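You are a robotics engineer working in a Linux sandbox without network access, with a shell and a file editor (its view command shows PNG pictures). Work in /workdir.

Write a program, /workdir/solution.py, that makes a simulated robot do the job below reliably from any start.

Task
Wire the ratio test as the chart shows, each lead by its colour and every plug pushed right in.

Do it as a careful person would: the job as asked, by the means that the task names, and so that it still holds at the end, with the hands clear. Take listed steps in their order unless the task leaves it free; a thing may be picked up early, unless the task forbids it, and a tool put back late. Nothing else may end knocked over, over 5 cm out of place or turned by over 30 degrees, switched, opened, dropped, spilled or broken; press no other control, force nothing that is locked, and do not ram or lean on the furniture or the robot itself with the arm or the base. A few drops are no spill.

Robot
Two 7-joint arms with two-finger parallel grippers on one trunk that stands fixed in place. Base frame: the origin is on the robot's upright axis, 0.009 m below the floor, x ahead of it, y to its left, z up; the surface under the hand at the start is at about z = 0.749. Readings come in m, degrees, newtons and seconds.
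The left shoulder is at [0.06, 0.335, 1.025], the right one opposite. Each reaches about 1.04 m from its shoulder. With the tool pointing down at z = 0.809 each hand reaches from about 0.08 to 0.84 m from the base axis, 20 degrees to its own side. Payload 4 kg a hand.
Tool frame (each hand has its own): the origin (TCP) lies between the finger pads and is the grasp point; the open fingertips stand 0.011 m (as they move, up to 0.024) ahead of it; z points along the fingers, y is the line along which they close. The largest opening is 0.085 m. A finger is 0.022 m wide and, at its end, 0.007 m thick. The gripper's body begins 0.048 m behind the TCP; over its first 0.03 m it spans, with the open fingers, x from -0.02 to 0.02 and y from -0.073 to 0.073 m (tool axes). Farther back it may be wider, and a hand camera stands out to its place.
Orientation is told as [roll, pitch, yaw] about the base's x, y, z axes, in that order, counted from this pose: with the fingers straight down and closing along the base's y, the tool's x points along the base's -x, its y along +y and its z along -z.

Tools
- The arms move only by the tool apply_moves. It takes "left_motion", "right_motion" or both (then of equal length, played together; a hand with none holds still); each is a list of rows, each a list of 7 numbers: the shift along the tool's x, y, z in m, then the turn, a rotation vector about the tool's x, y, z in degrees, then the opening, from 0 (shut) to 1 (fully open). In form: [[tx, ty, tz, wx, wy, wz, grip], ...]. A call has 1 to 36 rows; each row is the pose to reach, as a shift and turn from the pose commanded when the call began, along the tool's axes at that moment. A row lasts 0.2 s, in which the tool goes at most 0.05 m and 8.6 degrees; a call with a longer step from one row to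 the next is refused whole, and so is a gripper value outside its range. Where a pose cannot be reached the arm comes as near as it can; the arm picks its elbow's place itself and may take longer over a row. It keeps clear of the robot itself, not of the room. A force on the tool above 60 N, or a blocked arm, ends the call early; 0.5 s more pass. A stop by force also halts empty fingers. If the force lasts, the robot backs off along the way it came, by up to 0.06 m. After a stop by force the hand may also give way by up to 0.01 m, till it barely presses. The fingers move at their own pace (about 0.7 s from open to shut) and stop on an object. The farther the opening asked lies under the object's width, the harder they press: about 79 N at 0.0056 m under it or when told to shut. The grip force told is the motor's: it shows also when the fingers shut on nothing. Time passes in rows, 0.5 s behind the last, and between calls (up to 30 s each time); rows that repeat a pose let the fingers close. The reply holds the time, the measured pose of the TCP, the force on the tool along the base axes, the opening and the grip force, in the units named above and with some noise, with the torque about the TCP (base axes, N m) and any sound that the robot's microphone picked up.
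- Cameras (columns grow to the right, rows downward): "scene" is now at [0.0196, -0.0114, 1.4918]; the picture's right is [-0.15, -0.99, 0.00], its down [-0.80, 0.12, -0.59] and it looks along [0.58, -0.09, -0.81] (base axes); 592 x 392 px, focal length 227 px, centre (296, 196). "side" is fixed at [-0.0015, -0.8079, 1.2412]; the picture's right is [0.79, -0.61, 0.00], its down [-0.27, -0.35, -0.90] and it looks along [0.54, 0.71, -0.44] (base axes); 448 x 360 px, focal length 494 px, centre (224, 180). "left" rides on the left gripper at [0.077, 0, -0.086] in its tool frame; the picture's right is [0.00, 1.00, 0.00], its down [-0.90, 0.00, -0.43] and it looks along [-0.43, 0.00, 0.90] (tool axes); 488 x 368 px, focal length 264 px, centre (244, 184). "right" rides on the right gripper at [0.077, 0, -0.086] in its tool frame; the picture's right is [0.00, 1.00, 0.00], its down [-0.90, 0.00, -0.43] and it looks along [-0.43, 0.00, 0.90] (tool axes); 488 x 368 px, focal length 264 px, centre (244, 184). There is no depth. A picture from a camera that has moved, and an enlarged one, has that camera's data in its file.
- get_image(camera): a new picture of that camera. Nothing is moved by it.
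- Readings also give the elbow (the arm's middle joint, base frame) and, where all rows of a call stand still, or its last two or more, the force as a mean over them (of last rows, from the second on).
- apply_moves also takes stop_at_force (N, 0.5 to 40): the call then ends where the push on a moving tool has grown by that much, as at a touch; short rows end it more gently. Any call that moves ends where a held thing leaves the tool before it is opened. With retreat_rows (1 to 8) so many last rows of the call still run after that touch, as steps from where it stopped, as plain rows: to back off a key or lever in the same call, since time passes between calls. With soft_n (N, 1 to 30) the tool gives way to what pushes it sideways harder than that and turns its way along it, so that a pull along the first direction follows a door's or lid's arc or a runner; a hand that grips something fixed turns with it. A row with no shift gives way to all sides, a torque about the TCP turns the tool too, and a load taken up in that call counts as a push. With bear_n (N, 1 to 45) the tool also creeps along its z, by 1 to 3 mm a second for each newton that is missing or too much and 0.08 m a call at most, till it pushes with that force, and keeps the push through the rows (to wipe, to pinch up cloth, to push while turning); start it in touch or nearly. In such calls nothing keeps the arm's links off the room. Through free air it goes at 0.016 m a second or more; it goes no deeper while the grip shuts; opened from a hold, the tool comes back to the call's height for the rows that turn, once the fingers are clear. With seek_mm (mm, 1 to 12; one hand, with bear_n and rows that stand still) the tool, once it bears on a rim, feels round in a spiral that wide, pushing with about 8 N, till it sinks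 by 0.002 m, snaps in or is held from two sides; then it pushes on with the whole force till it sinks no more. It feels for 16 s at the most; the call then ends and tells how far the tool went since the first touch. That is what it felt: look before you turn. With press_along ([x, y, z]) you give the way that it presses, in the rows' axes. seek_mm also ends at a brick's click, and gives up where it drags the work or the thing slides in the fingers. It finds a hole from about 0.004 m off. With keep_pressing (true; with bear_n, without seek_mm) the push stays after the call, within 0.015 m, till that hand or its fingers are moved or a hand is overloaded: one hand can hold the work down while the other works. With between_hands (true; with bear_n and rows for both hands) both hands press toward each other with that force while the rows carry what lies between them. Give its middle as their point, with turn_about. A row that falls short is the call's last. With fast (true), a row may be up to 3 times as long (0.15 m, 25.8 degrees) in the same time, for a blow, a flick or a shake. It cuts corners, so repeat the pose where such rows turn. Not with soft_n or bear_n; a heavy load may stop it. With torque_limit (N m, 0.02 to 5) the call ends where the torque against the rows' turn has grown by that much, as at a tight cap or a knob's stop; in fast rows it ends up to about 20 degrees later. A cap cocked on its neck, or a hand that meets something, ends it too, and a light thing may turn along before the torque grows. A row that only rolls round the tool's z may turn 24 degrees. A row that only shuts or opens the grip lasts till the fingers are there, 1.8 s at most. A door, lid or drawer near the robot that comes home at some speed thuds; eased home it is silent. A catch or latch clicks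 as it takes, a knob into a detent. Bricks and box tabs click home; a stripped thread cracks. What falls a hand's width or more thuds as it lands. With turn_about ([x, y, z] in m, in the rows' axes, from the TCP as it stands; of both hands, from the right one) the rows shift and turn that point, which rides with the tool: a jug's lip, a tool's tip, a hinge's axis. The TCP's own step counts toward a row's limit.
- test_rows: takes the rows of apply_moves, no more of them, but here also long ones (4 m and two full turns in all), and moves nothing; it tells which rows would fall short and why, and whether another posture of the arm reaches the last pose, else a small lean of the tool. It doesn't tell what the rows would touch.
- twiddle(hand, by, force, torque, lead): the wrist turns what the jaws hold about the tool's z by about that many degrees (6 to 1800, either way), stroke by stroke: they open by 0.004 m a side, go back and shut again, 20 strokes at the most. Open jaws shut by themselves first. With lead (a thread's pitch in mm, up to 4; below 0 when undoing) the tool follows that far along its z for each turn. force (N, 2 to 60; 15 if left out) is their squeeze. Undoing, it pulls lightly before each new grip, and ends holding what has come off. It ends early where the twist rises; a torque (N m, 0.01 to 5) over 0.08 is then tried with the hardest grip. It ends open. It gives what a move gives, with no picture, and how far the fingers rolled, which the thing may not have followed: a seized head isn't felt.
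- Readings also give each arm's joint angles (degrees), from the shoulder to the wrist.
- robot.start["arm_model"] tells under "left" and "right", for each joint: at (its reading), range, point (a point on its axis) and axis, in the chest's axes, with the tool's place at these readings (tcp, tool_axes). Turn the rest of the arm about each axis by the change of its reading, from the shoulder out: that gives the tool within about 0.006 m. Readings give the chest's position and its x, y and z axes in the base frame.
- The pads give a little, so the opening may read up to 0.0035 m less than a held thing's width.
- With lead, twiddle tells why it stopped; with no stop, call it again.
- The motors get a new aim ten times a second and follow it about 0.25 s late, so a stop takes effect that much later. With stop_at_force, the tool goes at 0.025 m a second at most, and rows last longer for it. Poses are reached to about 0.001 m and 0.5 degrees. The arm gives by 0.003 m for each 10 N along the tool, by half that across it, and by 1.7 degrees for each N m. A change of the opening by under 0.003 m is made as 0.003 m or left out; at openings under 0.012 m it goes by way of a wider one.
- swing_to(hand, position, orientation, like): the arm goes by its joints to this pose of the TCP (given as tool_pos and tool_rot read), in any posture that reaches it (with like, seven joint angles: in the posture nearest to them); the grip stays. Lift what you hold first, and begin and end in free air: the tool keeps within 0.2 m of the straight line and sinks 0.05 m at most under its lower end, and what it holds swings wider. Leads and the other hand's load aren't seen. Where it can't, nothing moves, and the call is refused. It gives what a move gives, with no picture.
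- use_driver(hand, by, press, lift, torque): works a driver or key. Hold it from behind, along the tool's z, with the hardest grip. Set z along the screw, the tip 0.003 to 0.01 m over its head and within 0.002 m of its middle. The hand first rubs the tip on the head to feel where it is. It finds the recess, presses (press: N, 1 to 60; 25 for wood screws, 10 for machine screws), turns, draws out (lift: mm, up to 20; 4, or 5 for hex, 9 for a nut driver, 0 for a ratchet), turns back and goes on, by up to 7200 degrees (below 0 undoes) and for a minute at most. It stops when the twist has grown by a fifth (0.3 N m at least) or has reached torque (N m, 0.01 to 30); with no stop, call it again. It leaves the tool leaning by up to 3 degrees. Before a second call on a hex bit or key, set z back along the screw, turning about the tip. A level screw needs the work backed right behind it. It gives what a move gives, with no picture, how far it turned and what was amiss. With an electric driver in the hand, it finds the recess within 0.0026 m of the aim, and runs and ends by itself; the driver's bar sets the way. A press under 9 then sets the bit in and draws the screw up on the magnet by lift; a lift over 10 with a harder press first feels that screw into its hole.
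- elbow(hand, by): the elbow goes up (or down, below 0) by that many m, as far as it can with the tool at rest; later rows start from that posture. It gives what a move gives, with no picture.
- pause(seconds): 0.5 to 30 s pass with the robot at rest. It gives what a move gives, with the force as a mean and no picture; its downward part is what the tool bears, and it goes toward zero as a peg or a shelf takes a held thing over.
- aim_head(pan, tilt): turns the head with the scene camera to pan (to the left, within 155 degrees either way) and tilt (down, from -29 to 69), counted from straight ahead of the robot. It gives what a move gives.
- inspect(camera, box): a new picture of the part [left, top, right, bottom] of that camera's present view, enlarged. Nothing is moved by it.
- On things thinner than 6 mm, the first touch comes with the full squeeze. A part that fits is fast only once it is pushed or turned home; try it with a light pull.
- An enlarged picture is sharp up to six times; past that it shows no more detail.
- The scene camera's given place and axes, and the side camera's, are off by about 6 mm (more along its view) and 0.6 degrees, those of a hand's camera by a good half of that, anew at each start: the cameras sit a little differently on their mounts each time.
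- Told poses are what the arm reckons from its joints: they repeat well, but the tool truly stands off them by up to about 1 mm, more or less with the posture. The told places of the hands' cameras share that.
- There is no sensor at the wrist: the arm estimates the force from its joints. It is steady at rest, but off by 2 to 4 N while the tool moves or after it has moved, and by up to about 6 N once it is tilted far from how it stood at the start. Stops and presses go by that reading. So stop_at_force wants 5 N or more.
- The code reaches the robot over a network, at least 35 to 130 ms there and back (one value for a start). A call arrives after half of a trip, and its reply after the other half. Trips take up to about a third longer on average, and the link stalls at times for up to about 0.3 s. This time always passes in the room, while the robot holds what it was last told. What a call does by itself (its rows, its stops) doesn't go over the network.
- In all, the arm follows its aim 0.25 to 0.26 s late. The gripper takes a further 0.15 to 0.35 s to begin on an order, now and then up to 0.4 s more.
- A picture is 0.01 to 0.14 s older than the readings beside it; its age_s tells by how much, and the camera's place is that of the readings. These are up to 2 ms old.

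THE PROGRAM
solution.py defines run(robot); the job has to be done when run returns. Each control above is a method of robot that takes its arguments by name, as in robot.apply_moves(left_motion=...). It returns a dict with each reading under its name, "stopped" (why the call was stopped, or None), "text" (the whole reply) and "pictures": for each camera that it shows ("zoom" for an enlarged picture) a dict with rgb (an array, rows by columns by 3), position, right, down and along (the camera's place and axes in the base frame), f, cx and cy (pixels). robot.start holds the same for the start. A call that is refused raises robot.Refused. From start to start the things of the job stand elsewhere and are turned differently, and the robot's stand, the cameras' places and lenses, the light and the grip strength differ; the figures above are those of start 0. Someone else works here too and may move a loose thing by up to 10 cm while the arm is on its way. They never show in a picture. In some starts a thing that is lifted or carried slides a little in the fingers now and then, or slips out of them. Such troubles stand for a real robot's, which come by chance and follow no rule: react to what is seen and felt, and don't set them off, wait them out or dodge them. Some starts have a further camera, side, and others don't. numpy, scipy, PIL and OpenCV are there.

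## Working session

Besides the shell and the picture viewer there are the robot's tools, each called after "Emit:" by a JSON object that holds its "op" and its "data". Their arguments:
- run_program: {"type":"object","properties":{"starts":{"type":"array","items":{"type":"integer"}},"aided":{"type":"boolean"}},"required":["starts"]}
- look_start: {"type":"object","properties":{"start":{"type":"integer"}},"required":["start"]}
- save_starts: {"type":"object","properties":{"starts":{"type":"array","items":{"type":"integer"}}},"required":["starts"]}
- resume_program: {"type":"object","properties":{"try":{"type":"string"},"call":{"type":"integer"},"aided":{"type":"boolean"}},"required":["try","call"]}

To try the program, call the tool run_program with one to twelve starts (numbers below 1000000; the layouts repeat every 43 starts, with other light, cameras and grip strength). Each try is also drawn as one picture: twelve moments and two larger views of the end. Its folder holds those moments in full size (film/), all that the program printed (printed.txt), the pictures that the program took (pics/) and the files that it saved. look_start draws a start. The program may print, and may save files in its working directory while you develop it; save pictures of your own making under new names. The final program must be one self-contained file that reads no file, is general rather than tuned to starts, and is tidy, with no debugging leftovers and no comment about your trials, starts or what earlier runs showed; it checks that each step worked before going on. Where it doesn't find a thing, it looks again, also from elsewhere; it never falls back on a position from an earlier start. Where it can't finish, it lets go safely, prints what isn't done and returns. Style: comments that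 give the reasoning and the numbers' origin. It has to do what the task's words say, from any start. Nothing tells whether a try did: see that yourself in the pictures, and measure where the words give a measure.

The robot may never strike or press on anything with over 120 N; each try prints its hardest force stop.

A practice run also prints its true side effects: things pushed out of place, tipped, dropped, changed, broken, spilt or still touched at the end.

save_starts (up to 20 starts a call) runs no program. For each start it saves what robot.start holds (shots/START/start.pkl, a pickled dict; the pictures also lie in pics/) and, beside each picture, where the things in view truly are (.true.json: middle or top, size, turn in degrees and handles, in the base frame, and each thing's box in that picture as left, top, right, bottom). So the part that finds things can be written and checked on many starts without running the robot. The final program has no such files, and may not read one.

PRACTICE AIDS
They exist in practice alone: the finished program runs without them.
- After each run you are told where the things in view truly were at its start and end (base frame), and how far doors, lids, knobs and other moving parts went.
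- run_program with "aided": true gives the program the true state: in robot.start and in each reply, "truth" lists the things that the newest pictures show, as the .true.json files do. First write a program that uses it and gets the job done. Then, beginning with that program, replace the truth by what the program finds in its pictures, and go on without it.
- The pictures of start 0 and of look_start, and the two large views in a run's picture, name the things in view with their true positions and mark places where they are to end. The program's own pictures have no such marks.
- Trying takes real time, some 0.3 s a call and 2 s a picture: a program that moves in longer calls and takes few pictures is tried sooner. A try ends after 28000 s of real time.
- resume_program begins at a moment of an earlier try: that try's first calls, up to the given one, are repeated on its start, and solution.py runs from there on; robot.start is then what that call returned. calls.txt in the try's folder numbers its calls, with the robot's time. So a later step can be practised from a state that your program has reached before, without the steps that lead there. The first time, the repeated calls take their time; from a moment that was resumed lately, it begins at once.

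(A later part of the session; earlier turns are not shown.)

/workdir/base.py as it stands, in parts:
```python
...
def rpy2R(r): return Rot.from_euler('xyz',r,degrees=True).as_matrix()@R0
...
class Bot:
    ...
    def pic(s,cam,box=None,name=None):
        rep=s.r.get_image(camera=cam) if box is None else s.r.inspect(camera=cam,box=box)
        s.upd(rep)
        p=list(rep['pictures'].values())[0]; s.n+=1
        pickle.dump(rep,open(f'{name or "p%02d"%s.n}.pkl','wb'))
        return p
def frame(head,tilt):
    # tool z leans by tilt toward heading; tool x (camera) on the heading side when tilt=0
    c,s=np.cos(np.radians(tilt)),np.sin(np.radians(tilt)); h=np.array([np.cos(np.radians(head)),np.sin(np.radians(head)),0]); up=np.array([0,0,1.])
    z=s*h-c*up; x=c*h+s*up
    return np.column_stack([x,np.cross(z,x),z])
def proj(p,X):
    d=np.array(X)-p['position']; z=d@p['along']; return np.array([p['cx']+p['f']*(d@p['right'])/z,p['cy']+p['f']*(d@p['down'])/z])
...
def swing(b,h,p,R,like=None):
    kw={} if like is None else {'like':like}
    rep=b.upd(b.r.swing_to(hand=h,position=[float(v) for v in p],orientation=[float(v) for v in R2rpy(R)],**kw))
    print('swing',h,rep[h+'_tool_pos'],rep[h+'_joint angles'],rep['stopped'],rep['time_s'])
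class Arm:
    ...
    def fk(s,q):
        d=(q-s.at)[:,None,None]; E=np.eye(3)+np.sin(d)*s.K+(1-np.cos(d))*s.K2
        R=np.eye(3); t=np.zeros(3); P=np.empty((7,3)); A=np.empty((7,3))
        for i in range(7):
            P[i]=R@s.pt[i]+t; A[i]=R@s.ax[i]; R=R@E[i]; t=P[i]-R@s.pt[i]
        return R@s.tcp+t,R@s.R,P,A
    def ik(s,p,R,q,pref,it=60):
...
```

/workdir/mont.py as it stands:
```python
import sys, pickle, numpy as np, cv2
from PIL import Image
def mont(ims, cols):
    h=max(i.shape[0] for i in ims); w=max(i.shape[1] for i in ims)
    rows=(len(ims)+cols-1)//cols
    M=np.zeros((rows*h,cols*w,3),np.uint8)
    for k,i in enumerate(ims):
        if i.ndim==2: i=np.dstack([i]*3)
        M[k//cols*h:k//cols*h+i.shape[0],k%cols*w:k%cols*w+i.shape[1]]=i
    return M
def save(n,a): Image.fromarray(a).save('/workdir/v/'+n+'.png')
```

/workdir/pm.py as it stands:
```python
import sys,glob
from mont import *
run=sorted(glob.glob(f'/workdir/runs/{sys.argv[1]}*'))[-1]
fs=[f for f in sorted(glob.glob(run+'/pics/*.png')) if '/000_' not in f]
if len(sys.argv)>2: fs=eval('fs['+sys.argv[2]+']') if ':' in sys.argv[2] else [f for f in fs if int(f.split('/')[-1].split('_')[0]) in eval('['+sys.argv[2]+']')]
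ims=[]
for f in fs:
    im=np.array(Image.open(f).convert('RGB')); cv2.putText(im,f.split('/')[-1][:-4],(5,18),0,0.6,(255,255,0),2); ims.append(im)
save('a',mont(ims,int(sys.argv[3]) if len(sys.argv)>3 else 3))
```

View /workdir/v/a.png

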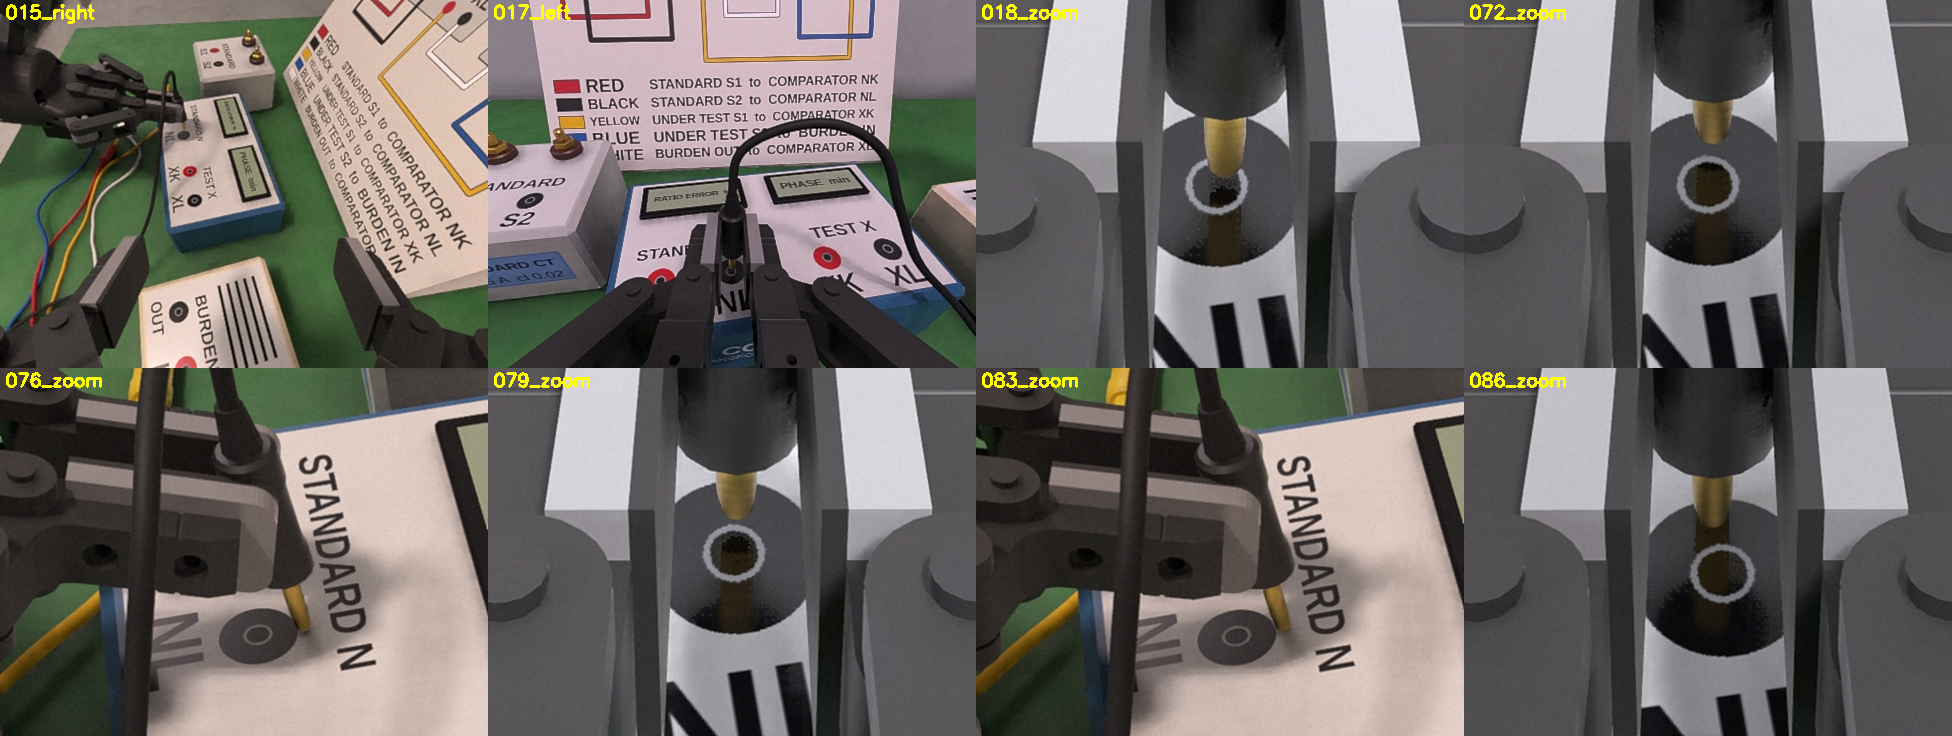

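```bash
cd /workdir
python3 -c "
from mont import *
from base import *
ims=[]
for s in range(12):
    d=pickle.load(open(f'shots/{s}/start.pkl','rb'))
    im=d['pictures']['left' if s%2 else 'right']['rgb'][200:].copy()
    im=cv2.resize(im,None,fx=1.3,fy=1.3)
    for y in (-1,1):
      for x,z in ((.011,.011),(-.011,.011),(.011,-.0265),(-.011,-.0265)):
        D=np.array([x,y*.04265,z])-[.0775,0,-.0853]; zz=D@[-.43,0,.9029]
        cv2.circle(im,(int((244+263.8*D[1]/zz)*1.3),int((184+263.8*(D@[-.9029,0,-.43])/zz-200)*1.3)),2,(255,255,0),-1)
    ims.append(im)
save('a',mont(ims,3))
d=pickle.load(open('shots/0/start.pkl','rb')); A=Arm(d,'left')
def sim(q0,q1):
    q=np.radians(q0); p0,Ra=A.fk(q)[:2]; p1,Rb=A.fk(np.radians(q1))[:2]; w=Rot.from_matrix(Ra.T@Rb).as_rotvec()
    for t in np.linspace(0,1,60): q,e=A.ik(p0+(p1-p0)*t,Ra@Rot.from_rotvec(w*t).as_matrix(),q,q,it=4)
    print(np.round(np.degrees(q),1),q1)
sim([-3.4, 31.8, -41.7, 75.2, 20.9, 80.6, 142.7],[28.8, 41.3, -12.6, 86.5, 35.5, 66.2, 53.5])
sim([28.2, 37.5, -13.8, 83.1, 33.7, 72.5, 57.3],[31.7, 44.2, -5.3, 110.2, -10.8, -40.0, 9.3])
sim([-59.3, 24.8, -62.4, 88.1, 22.0, 80.3, 172],[11.2, 55.2, -46.2, 48.3, 36.5, 87.7, 136.1])
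sim([11.2, 55.2, -46.2, 48.3, 36.5, 87.7, 136.1],[1.4, 51.3, -44.9, 84.6, 39.4, 60.4, 124.8])
for s in range(0,30,3):
    d=pickle.load(open(f'shots/{s}/start.pkl','rb')); p=d['pictures']['left']; R=rpy2R(d['left_tool_rot']); print(d['left_joint angles'],d['right_joint angles'],np.round(R.T@(p['position']-d['left_tool_pos']),4),np.round(R.T@p['along'],3))
"
```

```text
[ 28.8  41.3 -12.6  86.5  35.5  66.2  53.5] [28.8, 41.3, -12.6, 86.5, 35.5, 66.2, 53.5]
[ 32.   44.2  -4.9 110.2 -10.6 -39.9   8.9] [31.7, 44.2, -5.3, 110.2, -10.8, -40.0, 9.3]
[ 11.1  55.3 -46.7  48.3  36.9  87.8 135.9] [11.2, 55.2, -46.2, 48.3, 36.5, 87.7, 136.1]
[  1.2  51.5 -45.4  84.6  39.9  60.6 124.5] [1.4, 51.3, -44.9, 84.6, 39.4, 60.4, 124.8]
[-3.4, 31.8, -41.7, 75.2, 20.9, 80.6, 142.7] [36.4, 27.4, 65.6, 90.4, -25.3, 78.6, -148.2] [ 0.0773  0.0007 -0.086 ] [-0.429  0.     0.903]
[20.5, 23.5, -20.3, 71.7, 7.9, 86.2, 140.3] [-45.1, 44.7, -83.4, 89.0, 44.4, 86.0, 140.5] [ 0.0771  0.0005 -0.0862] [-0.432  0.     0.902]
[-5.3, 11.4, -31.1, 90.2, 5.8, 80.1, 153.7] [14.6, 21.0, -23.6, 77.1, 8.3, 83.6, 142.3] [ 0.0771  0.0005 -0.086 ] [-0.431  0.001  0.903]
[4.0, 19.2, -32.2, 84.6, 10.3, 79.2, 143.4] [-18.6, 25.9, -48.7, 82.7, 19.4, 80.1, 149.5] [ 0.0772  0.0004 -0.0862] [-0.431 -0.     0.902]
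[-6.2, 28.9, -38.4, 81.4, 18.0, 75.9, 146.9] [-24.2, 24.0, -49.0, 89.2, 18.5, 75.2, 152.9] [ 0.0772  0.0004 -0.086 ] [-0.43  -0.001  0.903]
[-32.2, 35.6, -73.4, 87.8, 34.3, 82.2, 137.1] [0.9, 22.6, -41.7, 80.6, 15.0, 82.4, 137.6] [ 0.0769  0.0002 -0.0863] [-0.43   0.     0.903]
[19.5, 22.0, -18.7, 75.5, 6.9, 83.7, 142.4] [-37.2, 27.2, -71.2, 80.9, 25.6, 89.7, 148.0] [ 0.0771  0.0005 -0.0858] [-0.431  0.     0.902]
[-39.8, 32.1, -76.3, 88.3, 31.3, 84.2, 142.2] [-17.9, 33.6, -59.0, 81.0, 28.7, 81.2, 138.9] [ 0.0768  0.0002 -0.086 ] [-0.43   0.002  0.903]
[128.4, -50.0, 71.8, 95.7, 47.6, 100.0, 125.3] [46.4, 18.8, 2.3, 80.1, -0.7, 81.2, 135.8] [ 0.0771  0.0003 -0.086 ] [-0.429  0.     0.903]
[-10.2, 13.8, -40.5, 86.9, 9.0, 82.6, 149.4] [11.1, 23.3, -29.4, 82.1, 11.4, 77.5, 139.0] [ 0.0769  0.0004 -0.0859] [-0.431 -0.001  0.902]
```

View /workdir/v/a.png

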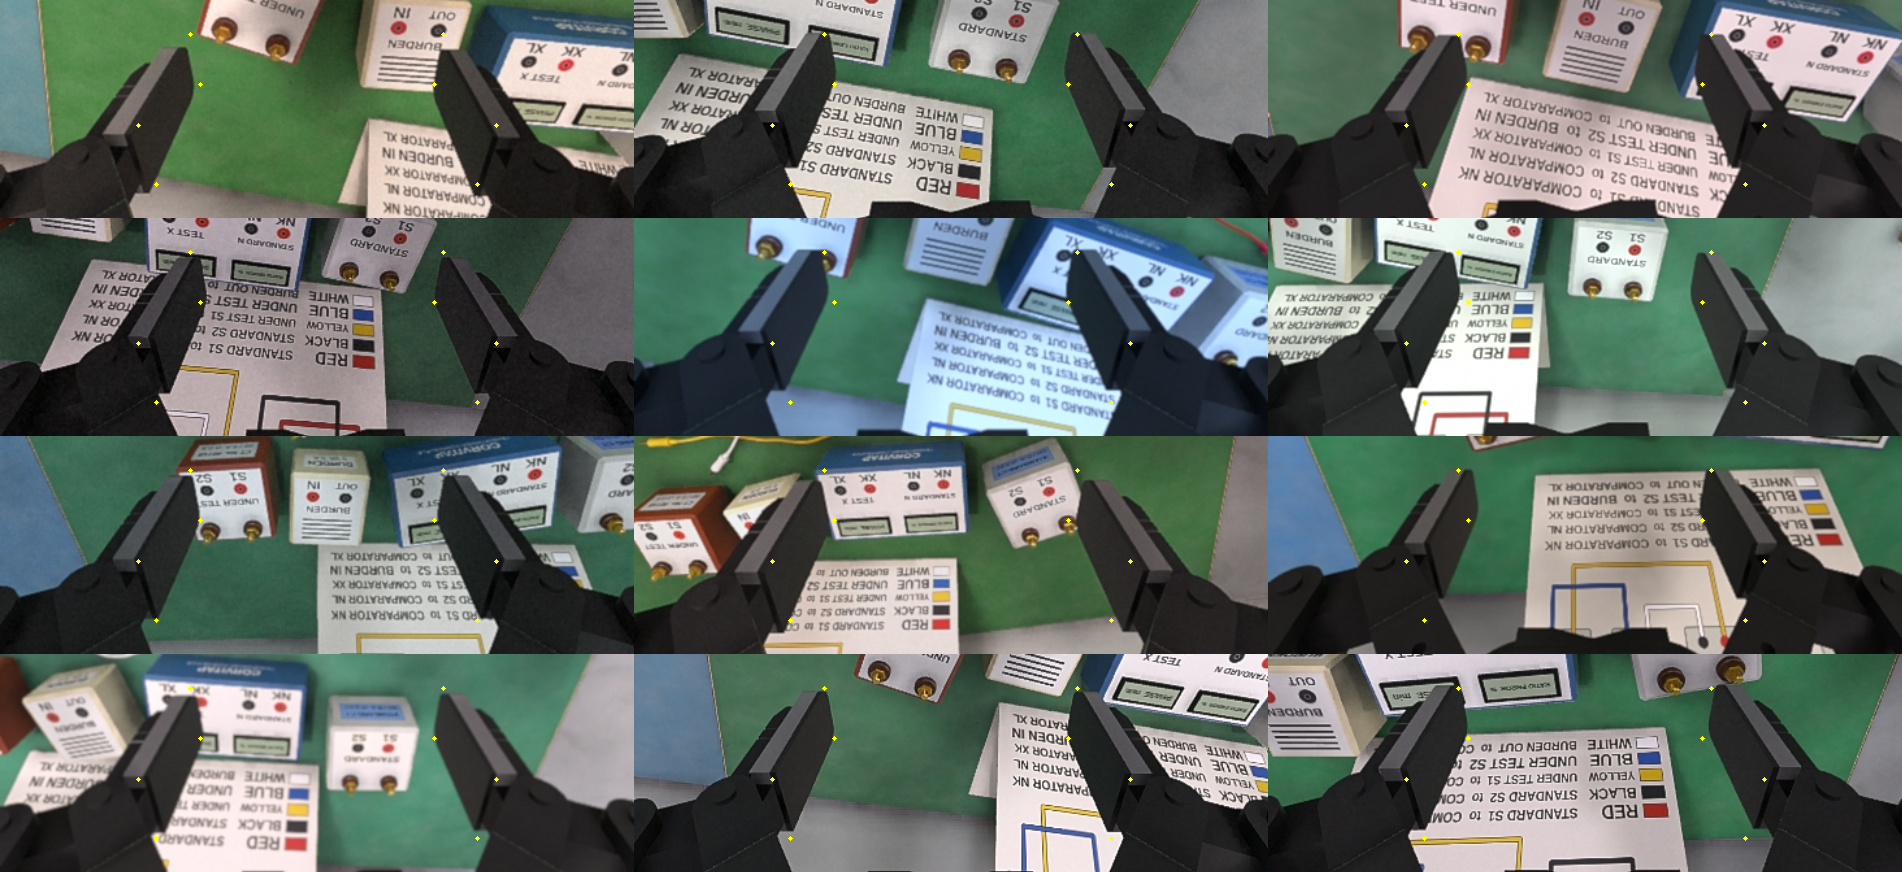

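```bash
cd /workdir; cat base.py > solution.py; cat >> solution.py <<'E'
def run(robot):
    b=Bot(robot); A={k:Arm(robot.start,k) for k in ('left','right')}
    for h,s in (('left',1),('right',-1)):
        p=np.array([0.40,0.60*s,1.05]); R=frame(20*s,10)
        q,e=A[h].ik(p,R,np.radians([-35*s,10,0,90,0,70,0.]),np.zeros(7))
        try: swing(b,h,p,R,[float(v) for v in np.degrees(q)])
        except robot.Refused as ex: print('refused',ex)
    q=b.pic('scene')
    uv=np.array([proj(q,[x,y,z]) for x,z in((0.22,0.74),(0.82,0.84)) for y in(-0.5,0.5)])
    lo,hi=uv.min(0),uv.max(0); w=q['f']*0.64; sz=np.array([w,w*392/592]); n=np.ceil((hi-lo-12)/(sz-12)).astype(int); print(n)
    for u in np.linspace(lo[0],hi[0]-sz[0],n[0]):
        for v in np.linspace(lo[1],hi[1]-sz[1],n[1]):
            b.pic('scene',[int(u),int(v),int(u+sz[0]),int(v+sz[1])])
E
```

```text
(no output)
```

Emit:
{"op": "run_program", "data": {"starts": [4,7,14,17,22,24,25,28], "aided": true}}

```text
start 4: the program ran to its end; ended at 14 s after 9 calls; force stops 0; side effects: none; picture: runs/008_start4/film.png
truly, at the start (base frame, m): red lead middle [0.585, -0.015, 0.744]; red plug middle [0.68, 0.19, 0.748], turned -37.0 degrees; red plug middle [0.536, -0.237, 0.748], turned -11.0 degrees; black lead middle [0.376, -0.036, 0.744]; black plug middle [0.422, 0.161, 0.748], turned -32.0 degrees; black plug middle [0.32, -0.229, 0.748], turned -31.0 degrees; yellow lead middle [0.476, -0.062, 0.744]; yellow plug middle [0.538, 0.174, 0.748], turned -15.0 degrees; yellow plug middle [0.401, -0.287, 0.748], turned -177.0 degrees; blue lead middle [0.449, 0.086, 0.744]; blue plug middle [0.486, 0.31, 0.748], turned -9.0 degrees; blue plug middle [0.411, -0.138, 0.748],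 turned -10.0 degrees; white lead middle [0.529, -0.137, 0.744]; white plug middle [0.576, 0.062, 0.748], turned -12.0 degrees; white plug middle [0.468, -0.33, 0.748], turned 168.0 degrees; burden box middle [0.609, -0.22, 0.776], turned -104.0 degrees
truly, at the end (base frame, m): red lead middle [0.585, -0.015, 0.744]; red plug middle [0.68, 0.19, 0.748], turned -37.0 degrees; red plug middle [0.536, -0.237, 0.748], turned -11.0 degrees; black lead middle [0.376, -0.036, 0.744]; black plug middle [0.422, 0.161, 0.748], turned -32.0 degrees; black plug middle [0.32, -0.229, 0.748], turned -31.0 degrees; yellow lead middle [0.476, -0.062, 0.744]; yellow plug middle [0.538, 0.174, 0.748], turned -15.0 degrees; yellow plug middle [0.401, -0.287, 0.748], turned -177.0 degrees; blue lead middle [0.449, 0.086, 0.744]; blue plug middle [0.486, 0.31, 0.748], turned -9.0 degrees; blue plug middle [0.411, -0.138, 0.748], turned -10.0 degrees; white lead middle [0.529, -0.137, 0.744]; white plug middle [0.576, 0.062, 0.748], turned -12.0 degrees; white plug middle [0.468, -0.33, 0.748], turned 168.0 degrees; resistor board middle [0.395, -0.848, 0.749], turned -105.0 degrees
swing left [0.4, 0.6001, 1.05] [-40.8, 11.0, 0.4, 94.3, -4.0, 65.3, 22.6] None 6.8
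swing right [0.3998, -0.5999, 1.0503] [-42.2, 11.1, -1.3, 94.2, -3.6, 65.5, 22.3] None 13.5
[3 2]

start 7: the program ran to its end; ended at 14 s after 9 calls; force stops 0; side effects: none; picture: runs/008_start7/film.png
truly, at the start (base frame, m): red lead middle [0.493, -0.034, 0.743]; red plug middle [0.416, 0.177, 0.75], turned 153.0 degrees; red plug middle [0.547, -0.254, 0.746], turned 13.0 degrees; black lead middle [0.45, 0.066, 0.742]; black plug middle [0.444, 0.292, 0.746], turned 1.0 degrees; black plug middle [0.456, -0.159, 0.746], turned 1.0 degrees; yellow lead middle [0.573, 0.027, 0.742]; yellow plug middle [0.563, 0.272, 0.746], turned 2.0 degrees; yellow plug middle [0.583, -0.219, 0.746], turned 2.0 degrees; blue lead middle [0.421, 0.1, 0.743]; blue plug middle [0.317, 0.285, 0.746], turned 27.0 degrees; blue plug middle [0.492, -0.11, 0.746], turned 15.0 degrees; white lead middle [0.539, 0.026, 0.743]; white plug middle [0.55, 0.216, 0.746], turned -177.0 degrees; white plug middle [0.621, -0.143, 0.746], turned 35.0 degrees; comparator middle [0.648, 0.125, 0.775], turned -86.0 degrees
truly, at the end (base frame, m): red lead middle [0.493, -0.034, 0.743]; red plug middle [0.416, 0.177, 0.75], turned 153.0 degrees; red plug middle [0.547, -0.254, 0.746], turned 13.0 degrees; black lead middle [0.45, 0.066, 0.742]; black plug middle [0.444, 0.292, 0.746], turned 1.0 degrees; black plug middle [0.456, -0.159, 0.746], turned 1.0 degrees; yellow lead middle [0.573, 0.027, 0.742]; yellow plug middle [0.563, 0.272, 0.746], turned 2.0 degrees; yellow plug middle [0.583, -0.219, 0.746], turned 2.0 degrees; blue lead middle [0.421, 0.1, 0.743]; blue plug middle [0.317, 0.285, 0.746], turned 27.0 degrees; blue plug middle [0.492,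 -0.11, 0.746], turned 15.0 degrees; white lead middle [0.539, 0.026, 0.743]; white plug middle [0.55, 0.216, 0.746], turned -177.0 degrees; white plug middle [0.621, -0.143, 0.746], turned 35.0 degrees; rating plate middle [0.508, 0.802, 0.759], turned -79.0 degrees
swing left [0.3995, 0.6003, 1.0501] [-42.9, 11.0, -1.8, 94.4, -3.8, 65.3, 22.5] None 6.3
swing right [0.4003, -0.6004, 1.0501] [-40.3, 11.1, 1.0, 94.2, -4.1, 65.6, 22.7] None 13.1
[3 2]

start 14: the program ran to its end; ended at 16 s after 9 calls; force stops 0; side effects: none; picture: runs/008_start14/film.png
truly, at the start (base frame, m): red lead middle [0.449, 0.143, 0.739]; red plug middle [0.397, 0.362, 0.742], turned -167.0 degrees; red plug middle [0.501, -0.077, 0.742], turned 13.0 degrees; black lead middle [0.295, 0.083, 0.739]; black plug middle [0.245, 0.267, 0.742], turned -114.0 degrees; black plug middle [0.319, -0.094, 0.742], turned -98.0 degrees; yellow lead middle [0.396, 0.035, 0.739]; yellow plug middle [0.372, 0.279, 0.742], turned 6.0 degrees; yellow plug middle [0.42, -0.209, 0.742], turned 6.0 degrees; blue lead middle [0.323, 0.1, 0.741]; blue plug middle [0.33, 0.293, 0.743], turned -107.0 degrees; blue plug middle [0.36, -0.084, 0.742], turned -136.0 degrees; white lead middle [0.434, 0.085, 0.739]; white plug middle [0.412, 0.283, 0.742], turned 2.0 degrees; white plug middle [0.455, -0.109, 0.742], turned -25.0 degrees; standard transformer middle [0.526, 0.375, 0.784], turned -61.0 degrees
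truly, at the end (base frame, m): red lead middle [0.449, 0.143, 0.739]; red plug middle [0.397, 0.362, 0.742], turned -167.0 degrees; red plug middle [0.501, -0.077, 0.742], turned 13.0 degrees; black lead middle [0.295, 0.083, 0.739]; black plug middle [0.245, 0.267, 0.742], turned -114.0 degrees; black plug middle [0.319, -0.094, 0.742], turned -98.0 degrees; yellow lead middle [0.396, 0.035, 0.739]; yellow plug middle [0.372, 0.279, 0.742], turned 6.0 degrees; yellow plug middle [0.42, -0.209, 0.742], turned 6.0 degrees; blue lead middle [0.323, 0.1, 0.741]; blue plug middle [0.33, 0.293, 0.743], turned -107.0 degrees; blue plug middle [0.36, -0.084, 0.742], turned -136.0 degrees; white lead middle [0.434, 0.085, 0.739]; white plug middle [0.412, 0.283, 0.742], turned 2.0 degrees; white plug middle [0.455, -0.109, 0.742], turned -25.0 degrees; standard transformer middle [0.526, 0.375, 0.784], turned -61.0 degrees
swing left [0.4003, 0.5998, 1.0498] [-40.5, 11.1, 0.9, 94.2, -4.2, 65.5, 22.6] None 9.1
swing right [0.3993, -0.5999, 1.0501] [-40.7, 11.0, 0.5, 94.2, -3.9, 65.6, 22.4] None 15.8
[3 2]

start 17: the program ran to its end; ended at 14 s after 9 calls; force stops 0; side effects: none; picture: runs/008_start17/film.png
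truly, at the start (base frame, m): red lead middle [0.422, -0.021, 0.739]; red plug middle [0.422, 0.174, 0.743], turned -152.0 degrees; red plug middle [0.489, -0.221, 0.743], turned 29.0 degrees; black lead middle [0.382, 0.091, 0.74]; black plug middle [0.4, 0.309, 0.743], turned -15.0 degrees; black plug middle [0.445, -0.121, 0.743], turned 20.0 degrees; yellow lead middle [0.468, 0.055, 0.741]; yellow plug middle [0.438, 0.236, 0.743], turned -46.0 degrees; yellow plug middle [0.498, -0.129, 0.743], turned -76.0 degrees; blue lead middle [0.386, -0.017, 0.741]; blue plug middle [0.396, 0.206, 0.747], turned 167.0 degrees; blue plug middle [0.427, -0.236, 0.743], turned 19.0 degrees; white lead middle [0.525, 0.046, 0.739]; white plug middle [0.51, 0.252, 0.743], turned 4.0 degrees; white plug middle [0.54, -0.161, 0.743], turned 6.0 degrees; transformer under test middle [0.664, -0.219, 0.787], turned -90.0 degrees
truly, at the end (base frame, m): red lead middle [0.422, -0.021, 0.739]; red plug middle [0.422, 0.174, 0.743], turned -152.0 degrees; red plug middle [0.489, -0.221, 0.743], turned 29.0 degrees; black lead middle [0.382, 0.091, 0.74]; black plug middle [0.4, 0.309, 0.743], turned -15.0 degrees; black plug middle [0.445, -0.121, 0.743], turned 20.0 degrees; yellow lead middle [0.468, 0.055, 0.741]; yellow plug middle [0.438, 0.236, 0.743], turned -46.0 degrees; yellow plug middle [0.498, -0.129, 0.743], turned -76.0 degrees; blue lead middle [0.386, -0.017, 0.741]; blue plug middle [0.396, 0.206, 0.747], turned 167.0 degrees; blue plug middle [0.427, -0.236, 0.743], turned 19.0 degrees; white lead middle [0.525, 0.046, 0.739]; white plug middle [0.51, 0.252, 0.743], turned 4.0 degrees; white plug middle [0.54, -0.161, 0.743], turned 6.0 degrees; rating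 plate middle [0.491, 0.778, 0.754], turned -81.0 degrees
swing left [0.4001, 0.6001, 1.05] [-43.7, 11.0, -3.1, 94.4, -3.1, 65.1, 22.1] None 6.4
swing right [0.3999, -0.5998, 1.0506] [-39.3, 10.9, 2.4, 94.3, -4.7, 65.5, 23.4] None 13.2
[3 2]

start 22: the program ran to its end; ended at 15 s after 9 calls; force stops 0; side effects: none; picture: runs/008_start22/film.png
truly, at the start (base frame, m): red lead middle [0.367, -0.048, 0.741]; red plug middle [0.401, 0.175, 0.745], turned -48.0 degrees; red plug middle [0.366, -0.271, 0.745], turned -13.0 degrees; black lead middle [0.36, 0.054, 0.741]; black plug middle [0.428, 0.257, 0.745], turned -15.0 degrees; black plug middle [0.301, -0.149, 0.745], turned -172.0 degrees; yellow lead middle [0.416, -0.109, 0.741]; yellow plug middle [0.444, 0.137, 0.745], turned -6.0 degrees; yellow plug middle [0.388, -0.354, 0.745], turned -6.0 degrees; blue lead middle [0.3, -0.033, 0.741]; blue plug middle [0.351, 0.169, 0.745], turned -164.0 degrees; blue plug middle [0.291, -0.227, 0.745], turned -134.0 degrees; white lead middle [0.415, -0.067, 0.742]; white plug middle [0.474, 0.091, 0.745], turned -170.0 degrees; white plug middle [0.452, -0.213, 0.745], turned 49.0 degrees; transformer under test middle [0.525, -0.319, 0.789], turned -93.0 degrees
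truly, at the end (base frame, m): red lead middle [0.367, -0.048, 0.741]; red plug middle [0.401, 0.175, 0.745], turned -48.0 degrees; red plug middle [0.366, -0.271, 0.745], turned -13.0 degrees; black lead middle [0.36, 0.054, 0.741]; black plug middle [0.428, 0.257, 0.745], turned -15.0 degrees; black plug middle [0.301, -0.149, 0.745], turned -172.0 degrees; yellow lead middle [0.416, -0.109, 0.741]; yellow plug middle [0.444, 0.137, 0.745], turned -6.0 degrees; yellow plug middle [0.388, -0.354, 0.745], turned -6.0 degrees; blue lead middle [0.3, -0.033, 0.741]; blue plug middle [0.351, 0.169, 0.745], turned -164.0 degrees; blue plug middle [0.291, -0.227, 0.745], turned -134.0 degrees; white lead middle [0.415, -0.067, 0.742]; white plug middle [0.474, 0.091, 0.745], turned -170.0 degrees; white plug middle [0.452, -0.213, 0.745], turned 49.0 degrees; rating plate middle [0.641, 0.676, 0.756], turned -97.0 degrees
swing left [0.3998, 0.5999, 1.0502] [-39.0, 11.0, 2.4, 94.3, -4.2, 65.5, 22.7] None 6.7
swing right [0.3999, -0.6, 1.0498] [-42.0, 11.1, -0.9, 94.2, -3.7, 65.5, 22.6] None 14.0
[3 2]

start 24: the program ran to its end; ended at 17 s after 12 calls; force stops 0; side effects: none; picture: runs/008_start24/film.png
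truly, at the start (base frame, m): red lead middle [0.359, 0.213, 0.75]; red plug middle [0.289, 0.43, 0.754], turned 18.0 degrees; red plug middle [0.429, -0.003, 0.754], turned 18.0 degrees; black lead middle [0.335, 0.117, 0.75]; black plug middle [0.294, 0.335, 0.754], turned 13.0 degrees; black plug middle [0.35, -0.097, 0.754], turned -161.0 degrees; yellow lead middle [0.453, 0.053, 0.75]; yellow plug middle [0.409, 0.292, 0.754], turned 15.0 degrees; yellow plug middle [0.45, -0.189, 0.754], turned 2.0 degrees; blue lead middle [0.394, 0.105, 0.751]; blue plug middle [0.362, 0.306, 0.754], turned 43.0 degrees; blue plug middle [0.383, -0.115, 0.754], turned -10.0 degrees; white lead middle [0.481, 0.101, 0.75]; white plug middle [0.437, 0.291, 0.754], turned -8.0 degrees; white plug middle [0.501, -0.097, 0.754], turned -172.0 degrees; standard transformer middle [0.553, 0.394, 0.799], turned -92.0 degrees
truly, at the end (base frame, m): red lead middle [0.359, 0.213, 0.75]; red plug middle [0.289, 0.43, 0.754], turned 18.0 degrees; red plug middle [0.429, -0.003, 0.754], turned 18.0 degrees; black lead middle [0.335, 0.117, 0.75]; black plug middle [0.294, 0.335, 0.754], turned 13.0 degrees; black plug middle [0.35, -0.097, 0.754], turned -161.0 degrees; yellow lead middle [0.453, 0.053, 0.75]; yellow plug middle [0.409, 0.292, 0.754], turned 15.0 degrees; yellow plug middle [0.45, -0.189, 0.754], turned 2.0 degrees; blue lead middle [0.394, 0.105, 0.751]; blue plug middle [0.362, 0.306, 0.754], turned 43.0 degrees; blue plug middle [0.383, -0.115, 0.754], turned -10.0 degrees; white lead middle [0.481, 0.101, 0.75]; white plug middle [0.437, 0.291, 0.754], turned -8.0 degrees; white plug middle [0.501, -0.097, 0.754], turned -172.0 degrees; standard transformer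 middle [0.553, 0.394, 0.799], turned -92.0 degrees
swing left [0.3998, 0.5995, 1.0496] [-39.7, 11.1, 1.9, 94.2, -4.4, 65.7, 23.0] None 8.3
swing right [0.3998, -0.5999, 1.0501] [-40.8, 11.0, 0.3, 94.3, -3.8, 65.5, 22.6] None 14.8
[3 3]

start 25: the program ran to its end; ended at 15 s after 9 calls; force stops 0; side effects: none; picture: runs/008_start25/film.png
truly, at the start (base frame, m): red lead middle [0.347, 0.088, 0.752]; red plug middle [0.353, 0.297, 0.756], turned -25.0 degrees; red plug middle [0.369, -0.124, 0.756], turned 0.0 degrees; black lead middle [0.31, -0.065, 0.752]; black plug middle [0.291, 0.157, 0.756], turned 0.0 degrees; black plug middle [0.352, -0.276, 0.756], turned 28.0 degrees; yellow lead middle [0.419, -0.032, 0.752]; yellow plug middle [0.387, 0.199, 0.756], turned -19.0 degrees; yellow plug middle [0.42, -0.262, 0.756], turned -20.0 degrees; blue lead middle [0.324, 0.01, 0.755]; blue plug middle [0.292, 0.219, 0.756], turned -32.0 degrees; blue plug middle [0.368, -0.213, 0.755], turned -168.0 degrees; white lead middle [0.456, 0.028, 0.752]; white plug middle [0.486, 0.22, 0.756], turned -32.0 degrees; white plug middle [0.505, -0.168, 0.756], turned 12.0 degrees; standard transformer middle [0.566, 0.266, 0.801], turned -85.0 degrees
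truly, at the end (base frame, m): red lead middle [0.347, 0.088, 0.752]; red plug middle [0.353, 0.297, 0.756], turned -25.0 degrees; red plug middle [0.369, -0.124, 0.756], turned 0.0 degrees; black lead middle [0.31, -0.065, 0.752]; black plug middle [0.291, 0.157, 0.756], turned 0.0 degrees; black plug middle [0.352, -0.276, 0.756], turned 28.0 degrees; yellow lead middle [0.419, -0.032, 0.752]; yellow plug middle [0.387, 0.199, 0.756], turned -19.0 degrees; yellow plug middle [0.42, -0.262, 0.756], turned -20.0 degrees; blue lead middle [0.324, 0.01, 0.755]; blue plug middle [0.292, 0.219, 0.756], turned -32.0 degrees; blue plug middle [0.368, -0.213, 0.755], turned -168.0 degrees; white lead middle [0.456, 0.028, 0.752]; white plug middle [0.486, 0.22, 0.756], turned -32.0 degrees; white plug middle [0.505, -0.168, 0.756], turned 12.0 degrees; rating plate middle [0.512, 0.746, 0.767], turned -87.0 degrees
swing left [0.4002, 0.5998, 1.0502] [-42.1, 10.9, -1.2, 94.5, -3.7, 65.2, 22.5] None 7.0
swing right [0.3998, -0.6002, 1.0498] [-39.0, 10.9, 2.7, 94.4, -4.6, 65.4, 22.9] None 13.8
[3 2]

start 28: the program ran to its end; ended at 16 s after 12 calls; force stops 0; side effects: none; picture: runs/008_start28/film.png
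truly, at the start (base frame, m): red lead middle [0.393, 0.133, 0.738]; red plug middle [0.407, 0.358, 0.74], turned 176.0 degrees; red plug middle [0.38, -0.092, 0.74], turned -6.0 degrees; black lead middle [0.316, 0.133, 0.738]; black plug middle [0.373, 0.348, 0.74], turned -35.0 degrees; black plug middle [0.339, -0.061, 0.741], turned -14.0 degrees; yellow lead middle [0.402, 0.021, 0.739]; yellow plug middle [0.387, 0.258, 0.741], turned -173.0 degrees; yellow plug middle [0.354, -0.191, 0.74], turned -52.0 degrees; blue lead middle [0.27, 0.011, 0.737]; blue plug middle [0.269, 0.226, 0.74], turned -18.0 degrees; blue plug middle [0.256, -0.193, 0.74], turned -155.0 degrees; white lead middle [0.434, 0.059, 0.738]; white plug middle [0.43, 0.249, 0.74], turned 161.0 degrees; white plug middle [0.49, -0.121, 0.74], turned 5.0 degrees; standard transformer middle [0.574, 0.287, 0.783], turned -73.0 degrees
truly, at the end (base frame, m): red lead middle [0.393, 0.133, 0.738]; red plug middle [0.407, 0.358, 0.74], turned 176.0 degrees; red plug middle [0.38, -0.092, 0.74], turned -6.0 degrees; black lead middle [0.316, 0.133, 0.738]; black plug middle [0.373, 0.348, 0.74], turned -35.0 degrees; black plug middle [0.339, -0.061, 0.741], turned -14.0 degrees; yellow lead middle [0.402, 0.021, 0.739]; yellow plug middle [0.387, 0.258, 0.741], turned -173.0 degrees; yellow plug middle [0.354, -0.191, 0.74], turned -52.0 degrees; blue lead middle [0.27, 0.011, 0.737]; blue plug middle [0.269, 0.226, 0.74], turned -18.0 degrees; blue plug middle [0.256, -0.193, 0.74], turned -155.0 degrees; white lead middle [0.434, 0.059, 0.738]; white plug middle [0.43, 0.249, 0.74], turned 161.0 degrees; white plug middle [0.49, -0.121, 0.74], turned 5.0 degrees; resistor board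 middle [0.513, -0.745, 0.742], turned -89.0 degrees
swing left [0.3996, 0.6, 1.0497] [-42.7, 11.0, -1.8, 94.4, -3.4, 65.3, 22.2] None 7.4
swing right [0.3998, -0.6, 1.0501] [-41.2, 11.0, -0.1, 94.2, -3.7, 65.6, 22.4] None 14.3
[3 3]
```

```bash
cd /workdir; ls runs; python3 pm.py 010
```

```text
003_start0
004_start0
005_start0
006_start0
007_start0
008_start14
008_start17
008_start22
008_start24
008_start25
008_start28
008_start4
008_start7Traceback (most recent call last):
  File "/workdir/pm.py", line 3, in <module>
    run=sorted(glob.glob(f'/workdir/runs/{sys.argv[1]}*'))[-1]
        ~~~~~~~~~~~~~~~~~~~~~~~~~~~~~~~~~~~~~~~~~~~~~~~~~~^^^^
IndexError: list index out of range
```

```bash
cd /workdir; mkdir -p src; cat > src/a_geo.py <<'E'
import itertools

import cv2
import numpy as np
from scipy import ndimage, optimize
from scipy.spatial.transform import Rotation

UP = np.array([0.0, 0.0, 1.0])


def level(heading):
    """Level unit vector that points `heading` degrees left of the base's x."""
    return np.array([np.cos(np.radians(heading)), np.sin(np.radians(heading)), 0.0])


def heading_of(vector):
    return float(np.degrees(np.arctan2(vector[1], vector[0])))


def wrap(angle):
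    return (angle + 180.0) % 360.0 - 180.0


def length(vector):
    return float(np.linalg.norm(vector))


class Picture:
    """A picture with its camera. `mount` is how the camera truly sits against its told
    place: a shift (m) and a rotation vector (rad) in the camera's own axes."""

    def __init__(self, data, mount):
        self.data = data
        self.rgb, self.f = data["rgb"], data["f"]
        self.centre = np.array([data["cx"], data["cy"]]) - 0.5  # told from the pixel's corner
        told = np.column_stack([data["right"], data["down"], data["along"]])
        self.position = data["position"] + told @ mount[:3]
        self.axes = told @ cv2.Rodrigues(mount[3:])[0]

    def project(self, points):
        local = (np.asarray(points) - self.position) @ self.axes
        return self.centre + self.f * local[..., :2] / np.maximum(local[..., 2:], 1e-3)

    def ray(self, pixel):
        direction = self.axes @ np.r_[(np.asarray(pixel) - self.centre) / self.f, 1.0]
        return direction / length(direction)

    def on_level(self, pixel, z):
        ray = self.ray(pixel)
        return self.position + ray * (z - self.position[2]) / ray[2]


class Sheet:
    """A level grid on which pictures are redrawn true to scale, as if seen from above.
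    Its rows run against `heading` and its columns to the right of it."""

    def __init__(self, middle, heading, depth, width, cell):
        self.middle, self.heading, self.cell = np.array(middle, float), heading, cell
        self.shape = (2 * round(depth / cell / 2) + 1, 2 * round(width / cell / 2) + 1)
        self.half = (np.array(self.shape) - 1) / 2
        self.axes = np.array([level(heading + 180), level(heading - 90)])

    def point(self, cells):
        return self.middle + ((np.asarray(cells) - self.half) * self.cell) @ self.axes

    def cells(self, points):
        return (np.asarray(points) - self.middle) @ self.axes.T / self.cell + self.half

    def points(self):
        return self.point(np.moveaxis(np.indices(self.shape), 0, -1))

    def draw(self, picture, image=None):
        """The picture (or an image derived from it) on this sheet, and where it was seen."""
        image = np.float32(picture.rgb if image is None else image)
        pixels = np.float32(picture.project(self.points()))
        seen = np.all((pixels >= 0) & (pixels <= np.array(image.shape[1::-1]) - 1), axis=-1)
        drawn = cv2.remap(image, pixels, None, cv2.INTER_LINEAR, borderMode=cv2.BORDER_REPLICATE)
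        return drawn, seen

    def sample(self, image, points, outside=0.0):
        where = np.moveaxis(self.cells(points), -1, 0)
        return ndimage.map_coordinates(image, where, order=1, cval=outside, output=np.float32)


def peaks(score, floor, apart):
    """Cells of the local maxima over `floor`, strongest first."""
    window = np.ones((2 * int(apart) + 1,) * 2, np.uint8)
    found = np.argwhere((score >= cv2.dilate(score, window)) & (score > floor))
    return sorted(found, key=lambda cell: -score[tuple(cell)])


def ring_means(image, cell, inner, outer, sectors):
    """For every cell, the image's mean in each sector of a ring round it."""
    reach = int(outer / cell + 1)
    y, x = np.mgrid[-reach:reach + 1, -reach:reach + 1]
    radius = np.hypot(x, y)
    ring = np.clip(radius - inner / cell + 0.5, 0, 1) * np.clip(outer / cell - radius + 0.5, 0, 1)
    sector = (np.arctan2(y, x) / (2 * np.pi) * sectors).round() % sectors
    kernels = [ring * (sector == k) for k in range(sectors)]
    return np.array([cv2.filter2D(image, -1, np.float32(k / k.sum())) for k in kernels])


DISC = 0.00825


def disc_centre(picture, near):
    """Middle of the socket disc that lies within 1.5 mm of `near`, from a circle fitted
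    to its rim; parts of the rim that something hides fall out of the fit."""
    spokes = np.array([level(angle) for angle in range(0, 360, 6)])
    radii = DISC + np.linspace(-0.0025, 0.0025, 51)
    pixels = picture.project(near + spokes[:, None] * radii[:, None])
    green = ndimage.map_coordinates(np.float32(picture.rgb[..., 1]), pixels[..., ::-1].T, order=1).T
    rise = ndimage.gaussian_filter1d(green, 3, order=1, mode="nearest")
    rim = spokes[:, :2] * radii[rise.argmax(axis=1), None]
    fit = optimize.least_squares(lambda c: np.linalg.norm(rim - c[:2], axis=1) - c[2],
                                 [0, 0, DISC], loss="cauchy", f_scale=0.0002, x_scale=0.001, gtol=1e-12)
    return near + [*fit.x[:2], 0], fit.x[2]


def find_discs(picture, sheet):
    """Socket discs on the sheet as (place, is red). Both kinds are dark in the green
    channel and have white panel all round."""
    drawn, seen = sheet.draw(picture)
    green = np.log(drawn[..., 1] + 15)
    inside = ring_means(green, sheet.cell, 0.004, 0.007, 8).max(axis=0)
    outside = ring_means(green, sheet.cell, 0.0095, 0.0115, 8).min(axis=0)
    red = ring_means(np.log(drawn[..., 0] + 15) - green, sheet.cell, 0.004, 0.007, 1)[0]
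    seen = ndimage.minimum_filter(seen, int(0.024 / sheet.cell))
    score = (outside - inside) * seen
    return [(sheet.point(cell), red[tuple(cell)] > 0.4, score[tuple(cell)], red[tuple(cell)])
            for cell in peaks(score, 0.15, 0.008 / sheet.cell)]
E
cat > t1.py <<'E'
import sys; sys.path.insert(0,'src')
from a_geo import *
from mont import *
import glob,time
ims=[]
for r in sorted(glob.glob('runs/008_*')):
    ps=[Picture(pickle.load(open(f,'rb'))['pictures']['zoom'],np.zeros(6)) for f in sorted(glob.glob(r+'/p*.pkl'))[1:]]
    sh=Sheet([0.62,0,0.81],0,0.5,1.1,0.001); D=[]; t=time.time()
    for p in ps:
        for d in find_discs(p,sh):
            if all(length(d[0]-e[0])>0.01 for e in D): D.append(d+(disc_centre(p,d[0])[1],))
    D.sort(key=lambda d:-d[0][1]); print(r,round(time.time()-t,1),' '.join(f"{'BR'[int(d[1])]}{d[2]:.2f}/{d[3]:.1f}/{d[4]*1e3:.1f}" for d in D))
    print('   ',np.round([length(a[0]-b[0])*1e3 for a,b in zip(D,D[1:])]))
    sh=Sheet([0.5,0,0.745],0,0.6,1.0,0.001); M=np.zeros(sh.shape+(3,),np.uint8)
    for p in ps:
        d,s=sh.draw(p); M[s]=d[s]
    ims.append(M)
save('a',mont(ims[:6],2))
E
python3 t1.py
```

```text
runs/008_start14 2.2 B0.32/-0.1/7.3 R1.27/1.1/8.0 B1.37/-0.1/8.0 R1.22/1.1/7.9 B0.22/-0.1/7.8 B1.30/-0.1/7.9 B0.15/-0.0/7.4 B0.26/-0.0/7.2 B0.27/-0.0/6.7 B0.23/-0.1/6.6 R1.16/1.0/7.8 B1.28/-0.1/7.9 B1.36/-0.1/7.9 B0.17/-0.0/7.6 R1.21/1.0/7.9 R1.26/1.0/8.0 B1.36/-0.1/8.0
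    [270.  40. 117. 178. 169. 290.  33.  33.  57. 164.  40.  85. 180. 180.
 107.  40.]
runs/008_start17 2.1 R1.09/1.0/8.3 B1.31/0.0/8.3 R1.17/1.0/8.2 B1.35/0.1/8.2 B0.16/0.1/6.9 B0.19/0.1/6.8 B0.16/0.1/6.7 B0.16/0.1/7.6 R1.20/1.0/8.2 B1.34/0.1/8.2 B1.35/0.0/8.3 R1.20/1.0/8.2 R1.14/1.0/8.4 B1.31/0.0/8.4
    [ 41. 118.  41. 262.  32.  85.  42. 162.  40.  85.  41. 114.  42.]
runs/008_start22 2.1 R1.19/0.9/8.1 B1.29/-0.1/8.1 R1.12/0.8/8.1 B1.26/-0.1/8.1 R1.14/0.8/8.0 B1.27/-0.1/8.0 B1.24/-0.1/8.0 B0.18/-0.1/7.2 B0.19/-0.1/6.4 B0.20/-0.1/7.3 R1.09/0.8/8.0 B0.21/-0.1/7.4 R1.23/1.0/8.1 B0.16/-0.1/7.5 B0.18/-0.1/7.6 B1.28/-0.1/8.1
    [ 41. 120.  41.  59.  40.  98. 168.  34.  28. 225. 145. 187. 174.  26.
 200.]
runs/008_start24 3.1 R1.20/1.0/8.8 B1.32/-0.1/8.7 B0.20/-0.0/6.5 R1.14/0.8/8.7 B1.34/-0.0/8.8 B0.17/-0.0/7.8 B0.23/-0.0/7.0 B0.20/-0.0/6.5 B0.16/-0.0/6.5 R1.09/0.8/8.7 B0.25/-0.0/7.3 B1.29/-0.0/8.7 B0.18/-0.0/7.8 B1.26/-0.0/8.7 R1.09/0.9/8.7 R1.20/1.0/8.9 B1.25/-0.1/8.8
    [ 44. 163. 121.  43. 168.  58.  30.  29. 158. 131. 128. 192. 205.  43.
 121.  43.]
runs/008_start25 2.1 R1.19/0.9/8.7 B1.28/-0.1/8.7 R1.20/1.0/8.5 B1.28/-0.1/8.6 R1.26/1.0/8.5 B1.33/-0.1/8.5 B1.35/-0.1/8.5 B0.19/-0.1/7.6 B0.28/-0.1/6.4 B0.33/-0.1/7.2 B0.24/-0.1/6.4 R1.25/1.0/8.6 B0.25/-0.1/7.8 B0.18/-0.1/8.5 R1.18/1.0/8.7 B1.29/-0.1/8.6
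    [ 43. 112.  42.  63.  42.  94. 216.  35.  31.  59. 215. 189. 133. 283.
  43.]
runs/008_start28 3.1 R1.22/1.1/7.9 B1.35/0.1/7.9 R1.23/1.1/7.7 B1.29/0.1/7.8 R1.15/1.1/7.8 B1.31/0.1/7.7 B0.34/0.1/7.2 B1.35/0.0/7.7 B0.42/0.1/7.0 B0.35/0.1/6.9 B0.17/0.1/6.6 R1.11/1.0/7.7 B0.35/0.1/7.3 R1.21/1.0/7.8 B0.19/0.1/6.6 B0.21/0.1/7.8 B1.35/0.1/7.8
    [ 38. 115.  38.  56.  38. 222. 166. 223.  28.  22. 195. 143. 155. 177.
  56. 232.]
runs/008_start4 2.1 R1.19/1.0/8.4 B1.28/-0.0/8.5 R1.21/1.0/8.3 B1.28/-0.0/8.3 R1.24/1.0/8.4 B1.30/-0.0/8.4 B0.20/-0.0/6.5 B0.19/-0.0/6.3 B0.22/-0.0/7.0 B1.35/-0.0/8.4 R1.25/1.1/8.4 B0.18/-0.0/7.2 R1.24/1.1/8.5 B1.38/-0.1/8.6
    [ 42. 111.  40.  62.  41. 202.  30.  60. 286.  41. 193. 225.  42.]
runs/008_start7 2.1 R1.06/0.8/8.0 B1.20/-0.0/7.9 R1.01/0.8/7.8 B1.18/-0.1/7.8 R0.99/0.8/7.8 B1.16/-0.1/7.8 B0.18/-0.0/7.6 B0.19/-0.0/6.4 B0.15/-0.0/6.7 B1.23/-0.0/7.8 B0.18/-0.0/7.0 R0.99/0.8/7.8 R1.03/0.8/7.9 B1.22/-0.1/7.9
    [ 40. 109.  39.  57.  40. 221.  34.  30. 163. 135. 126.  98.  39.]
```

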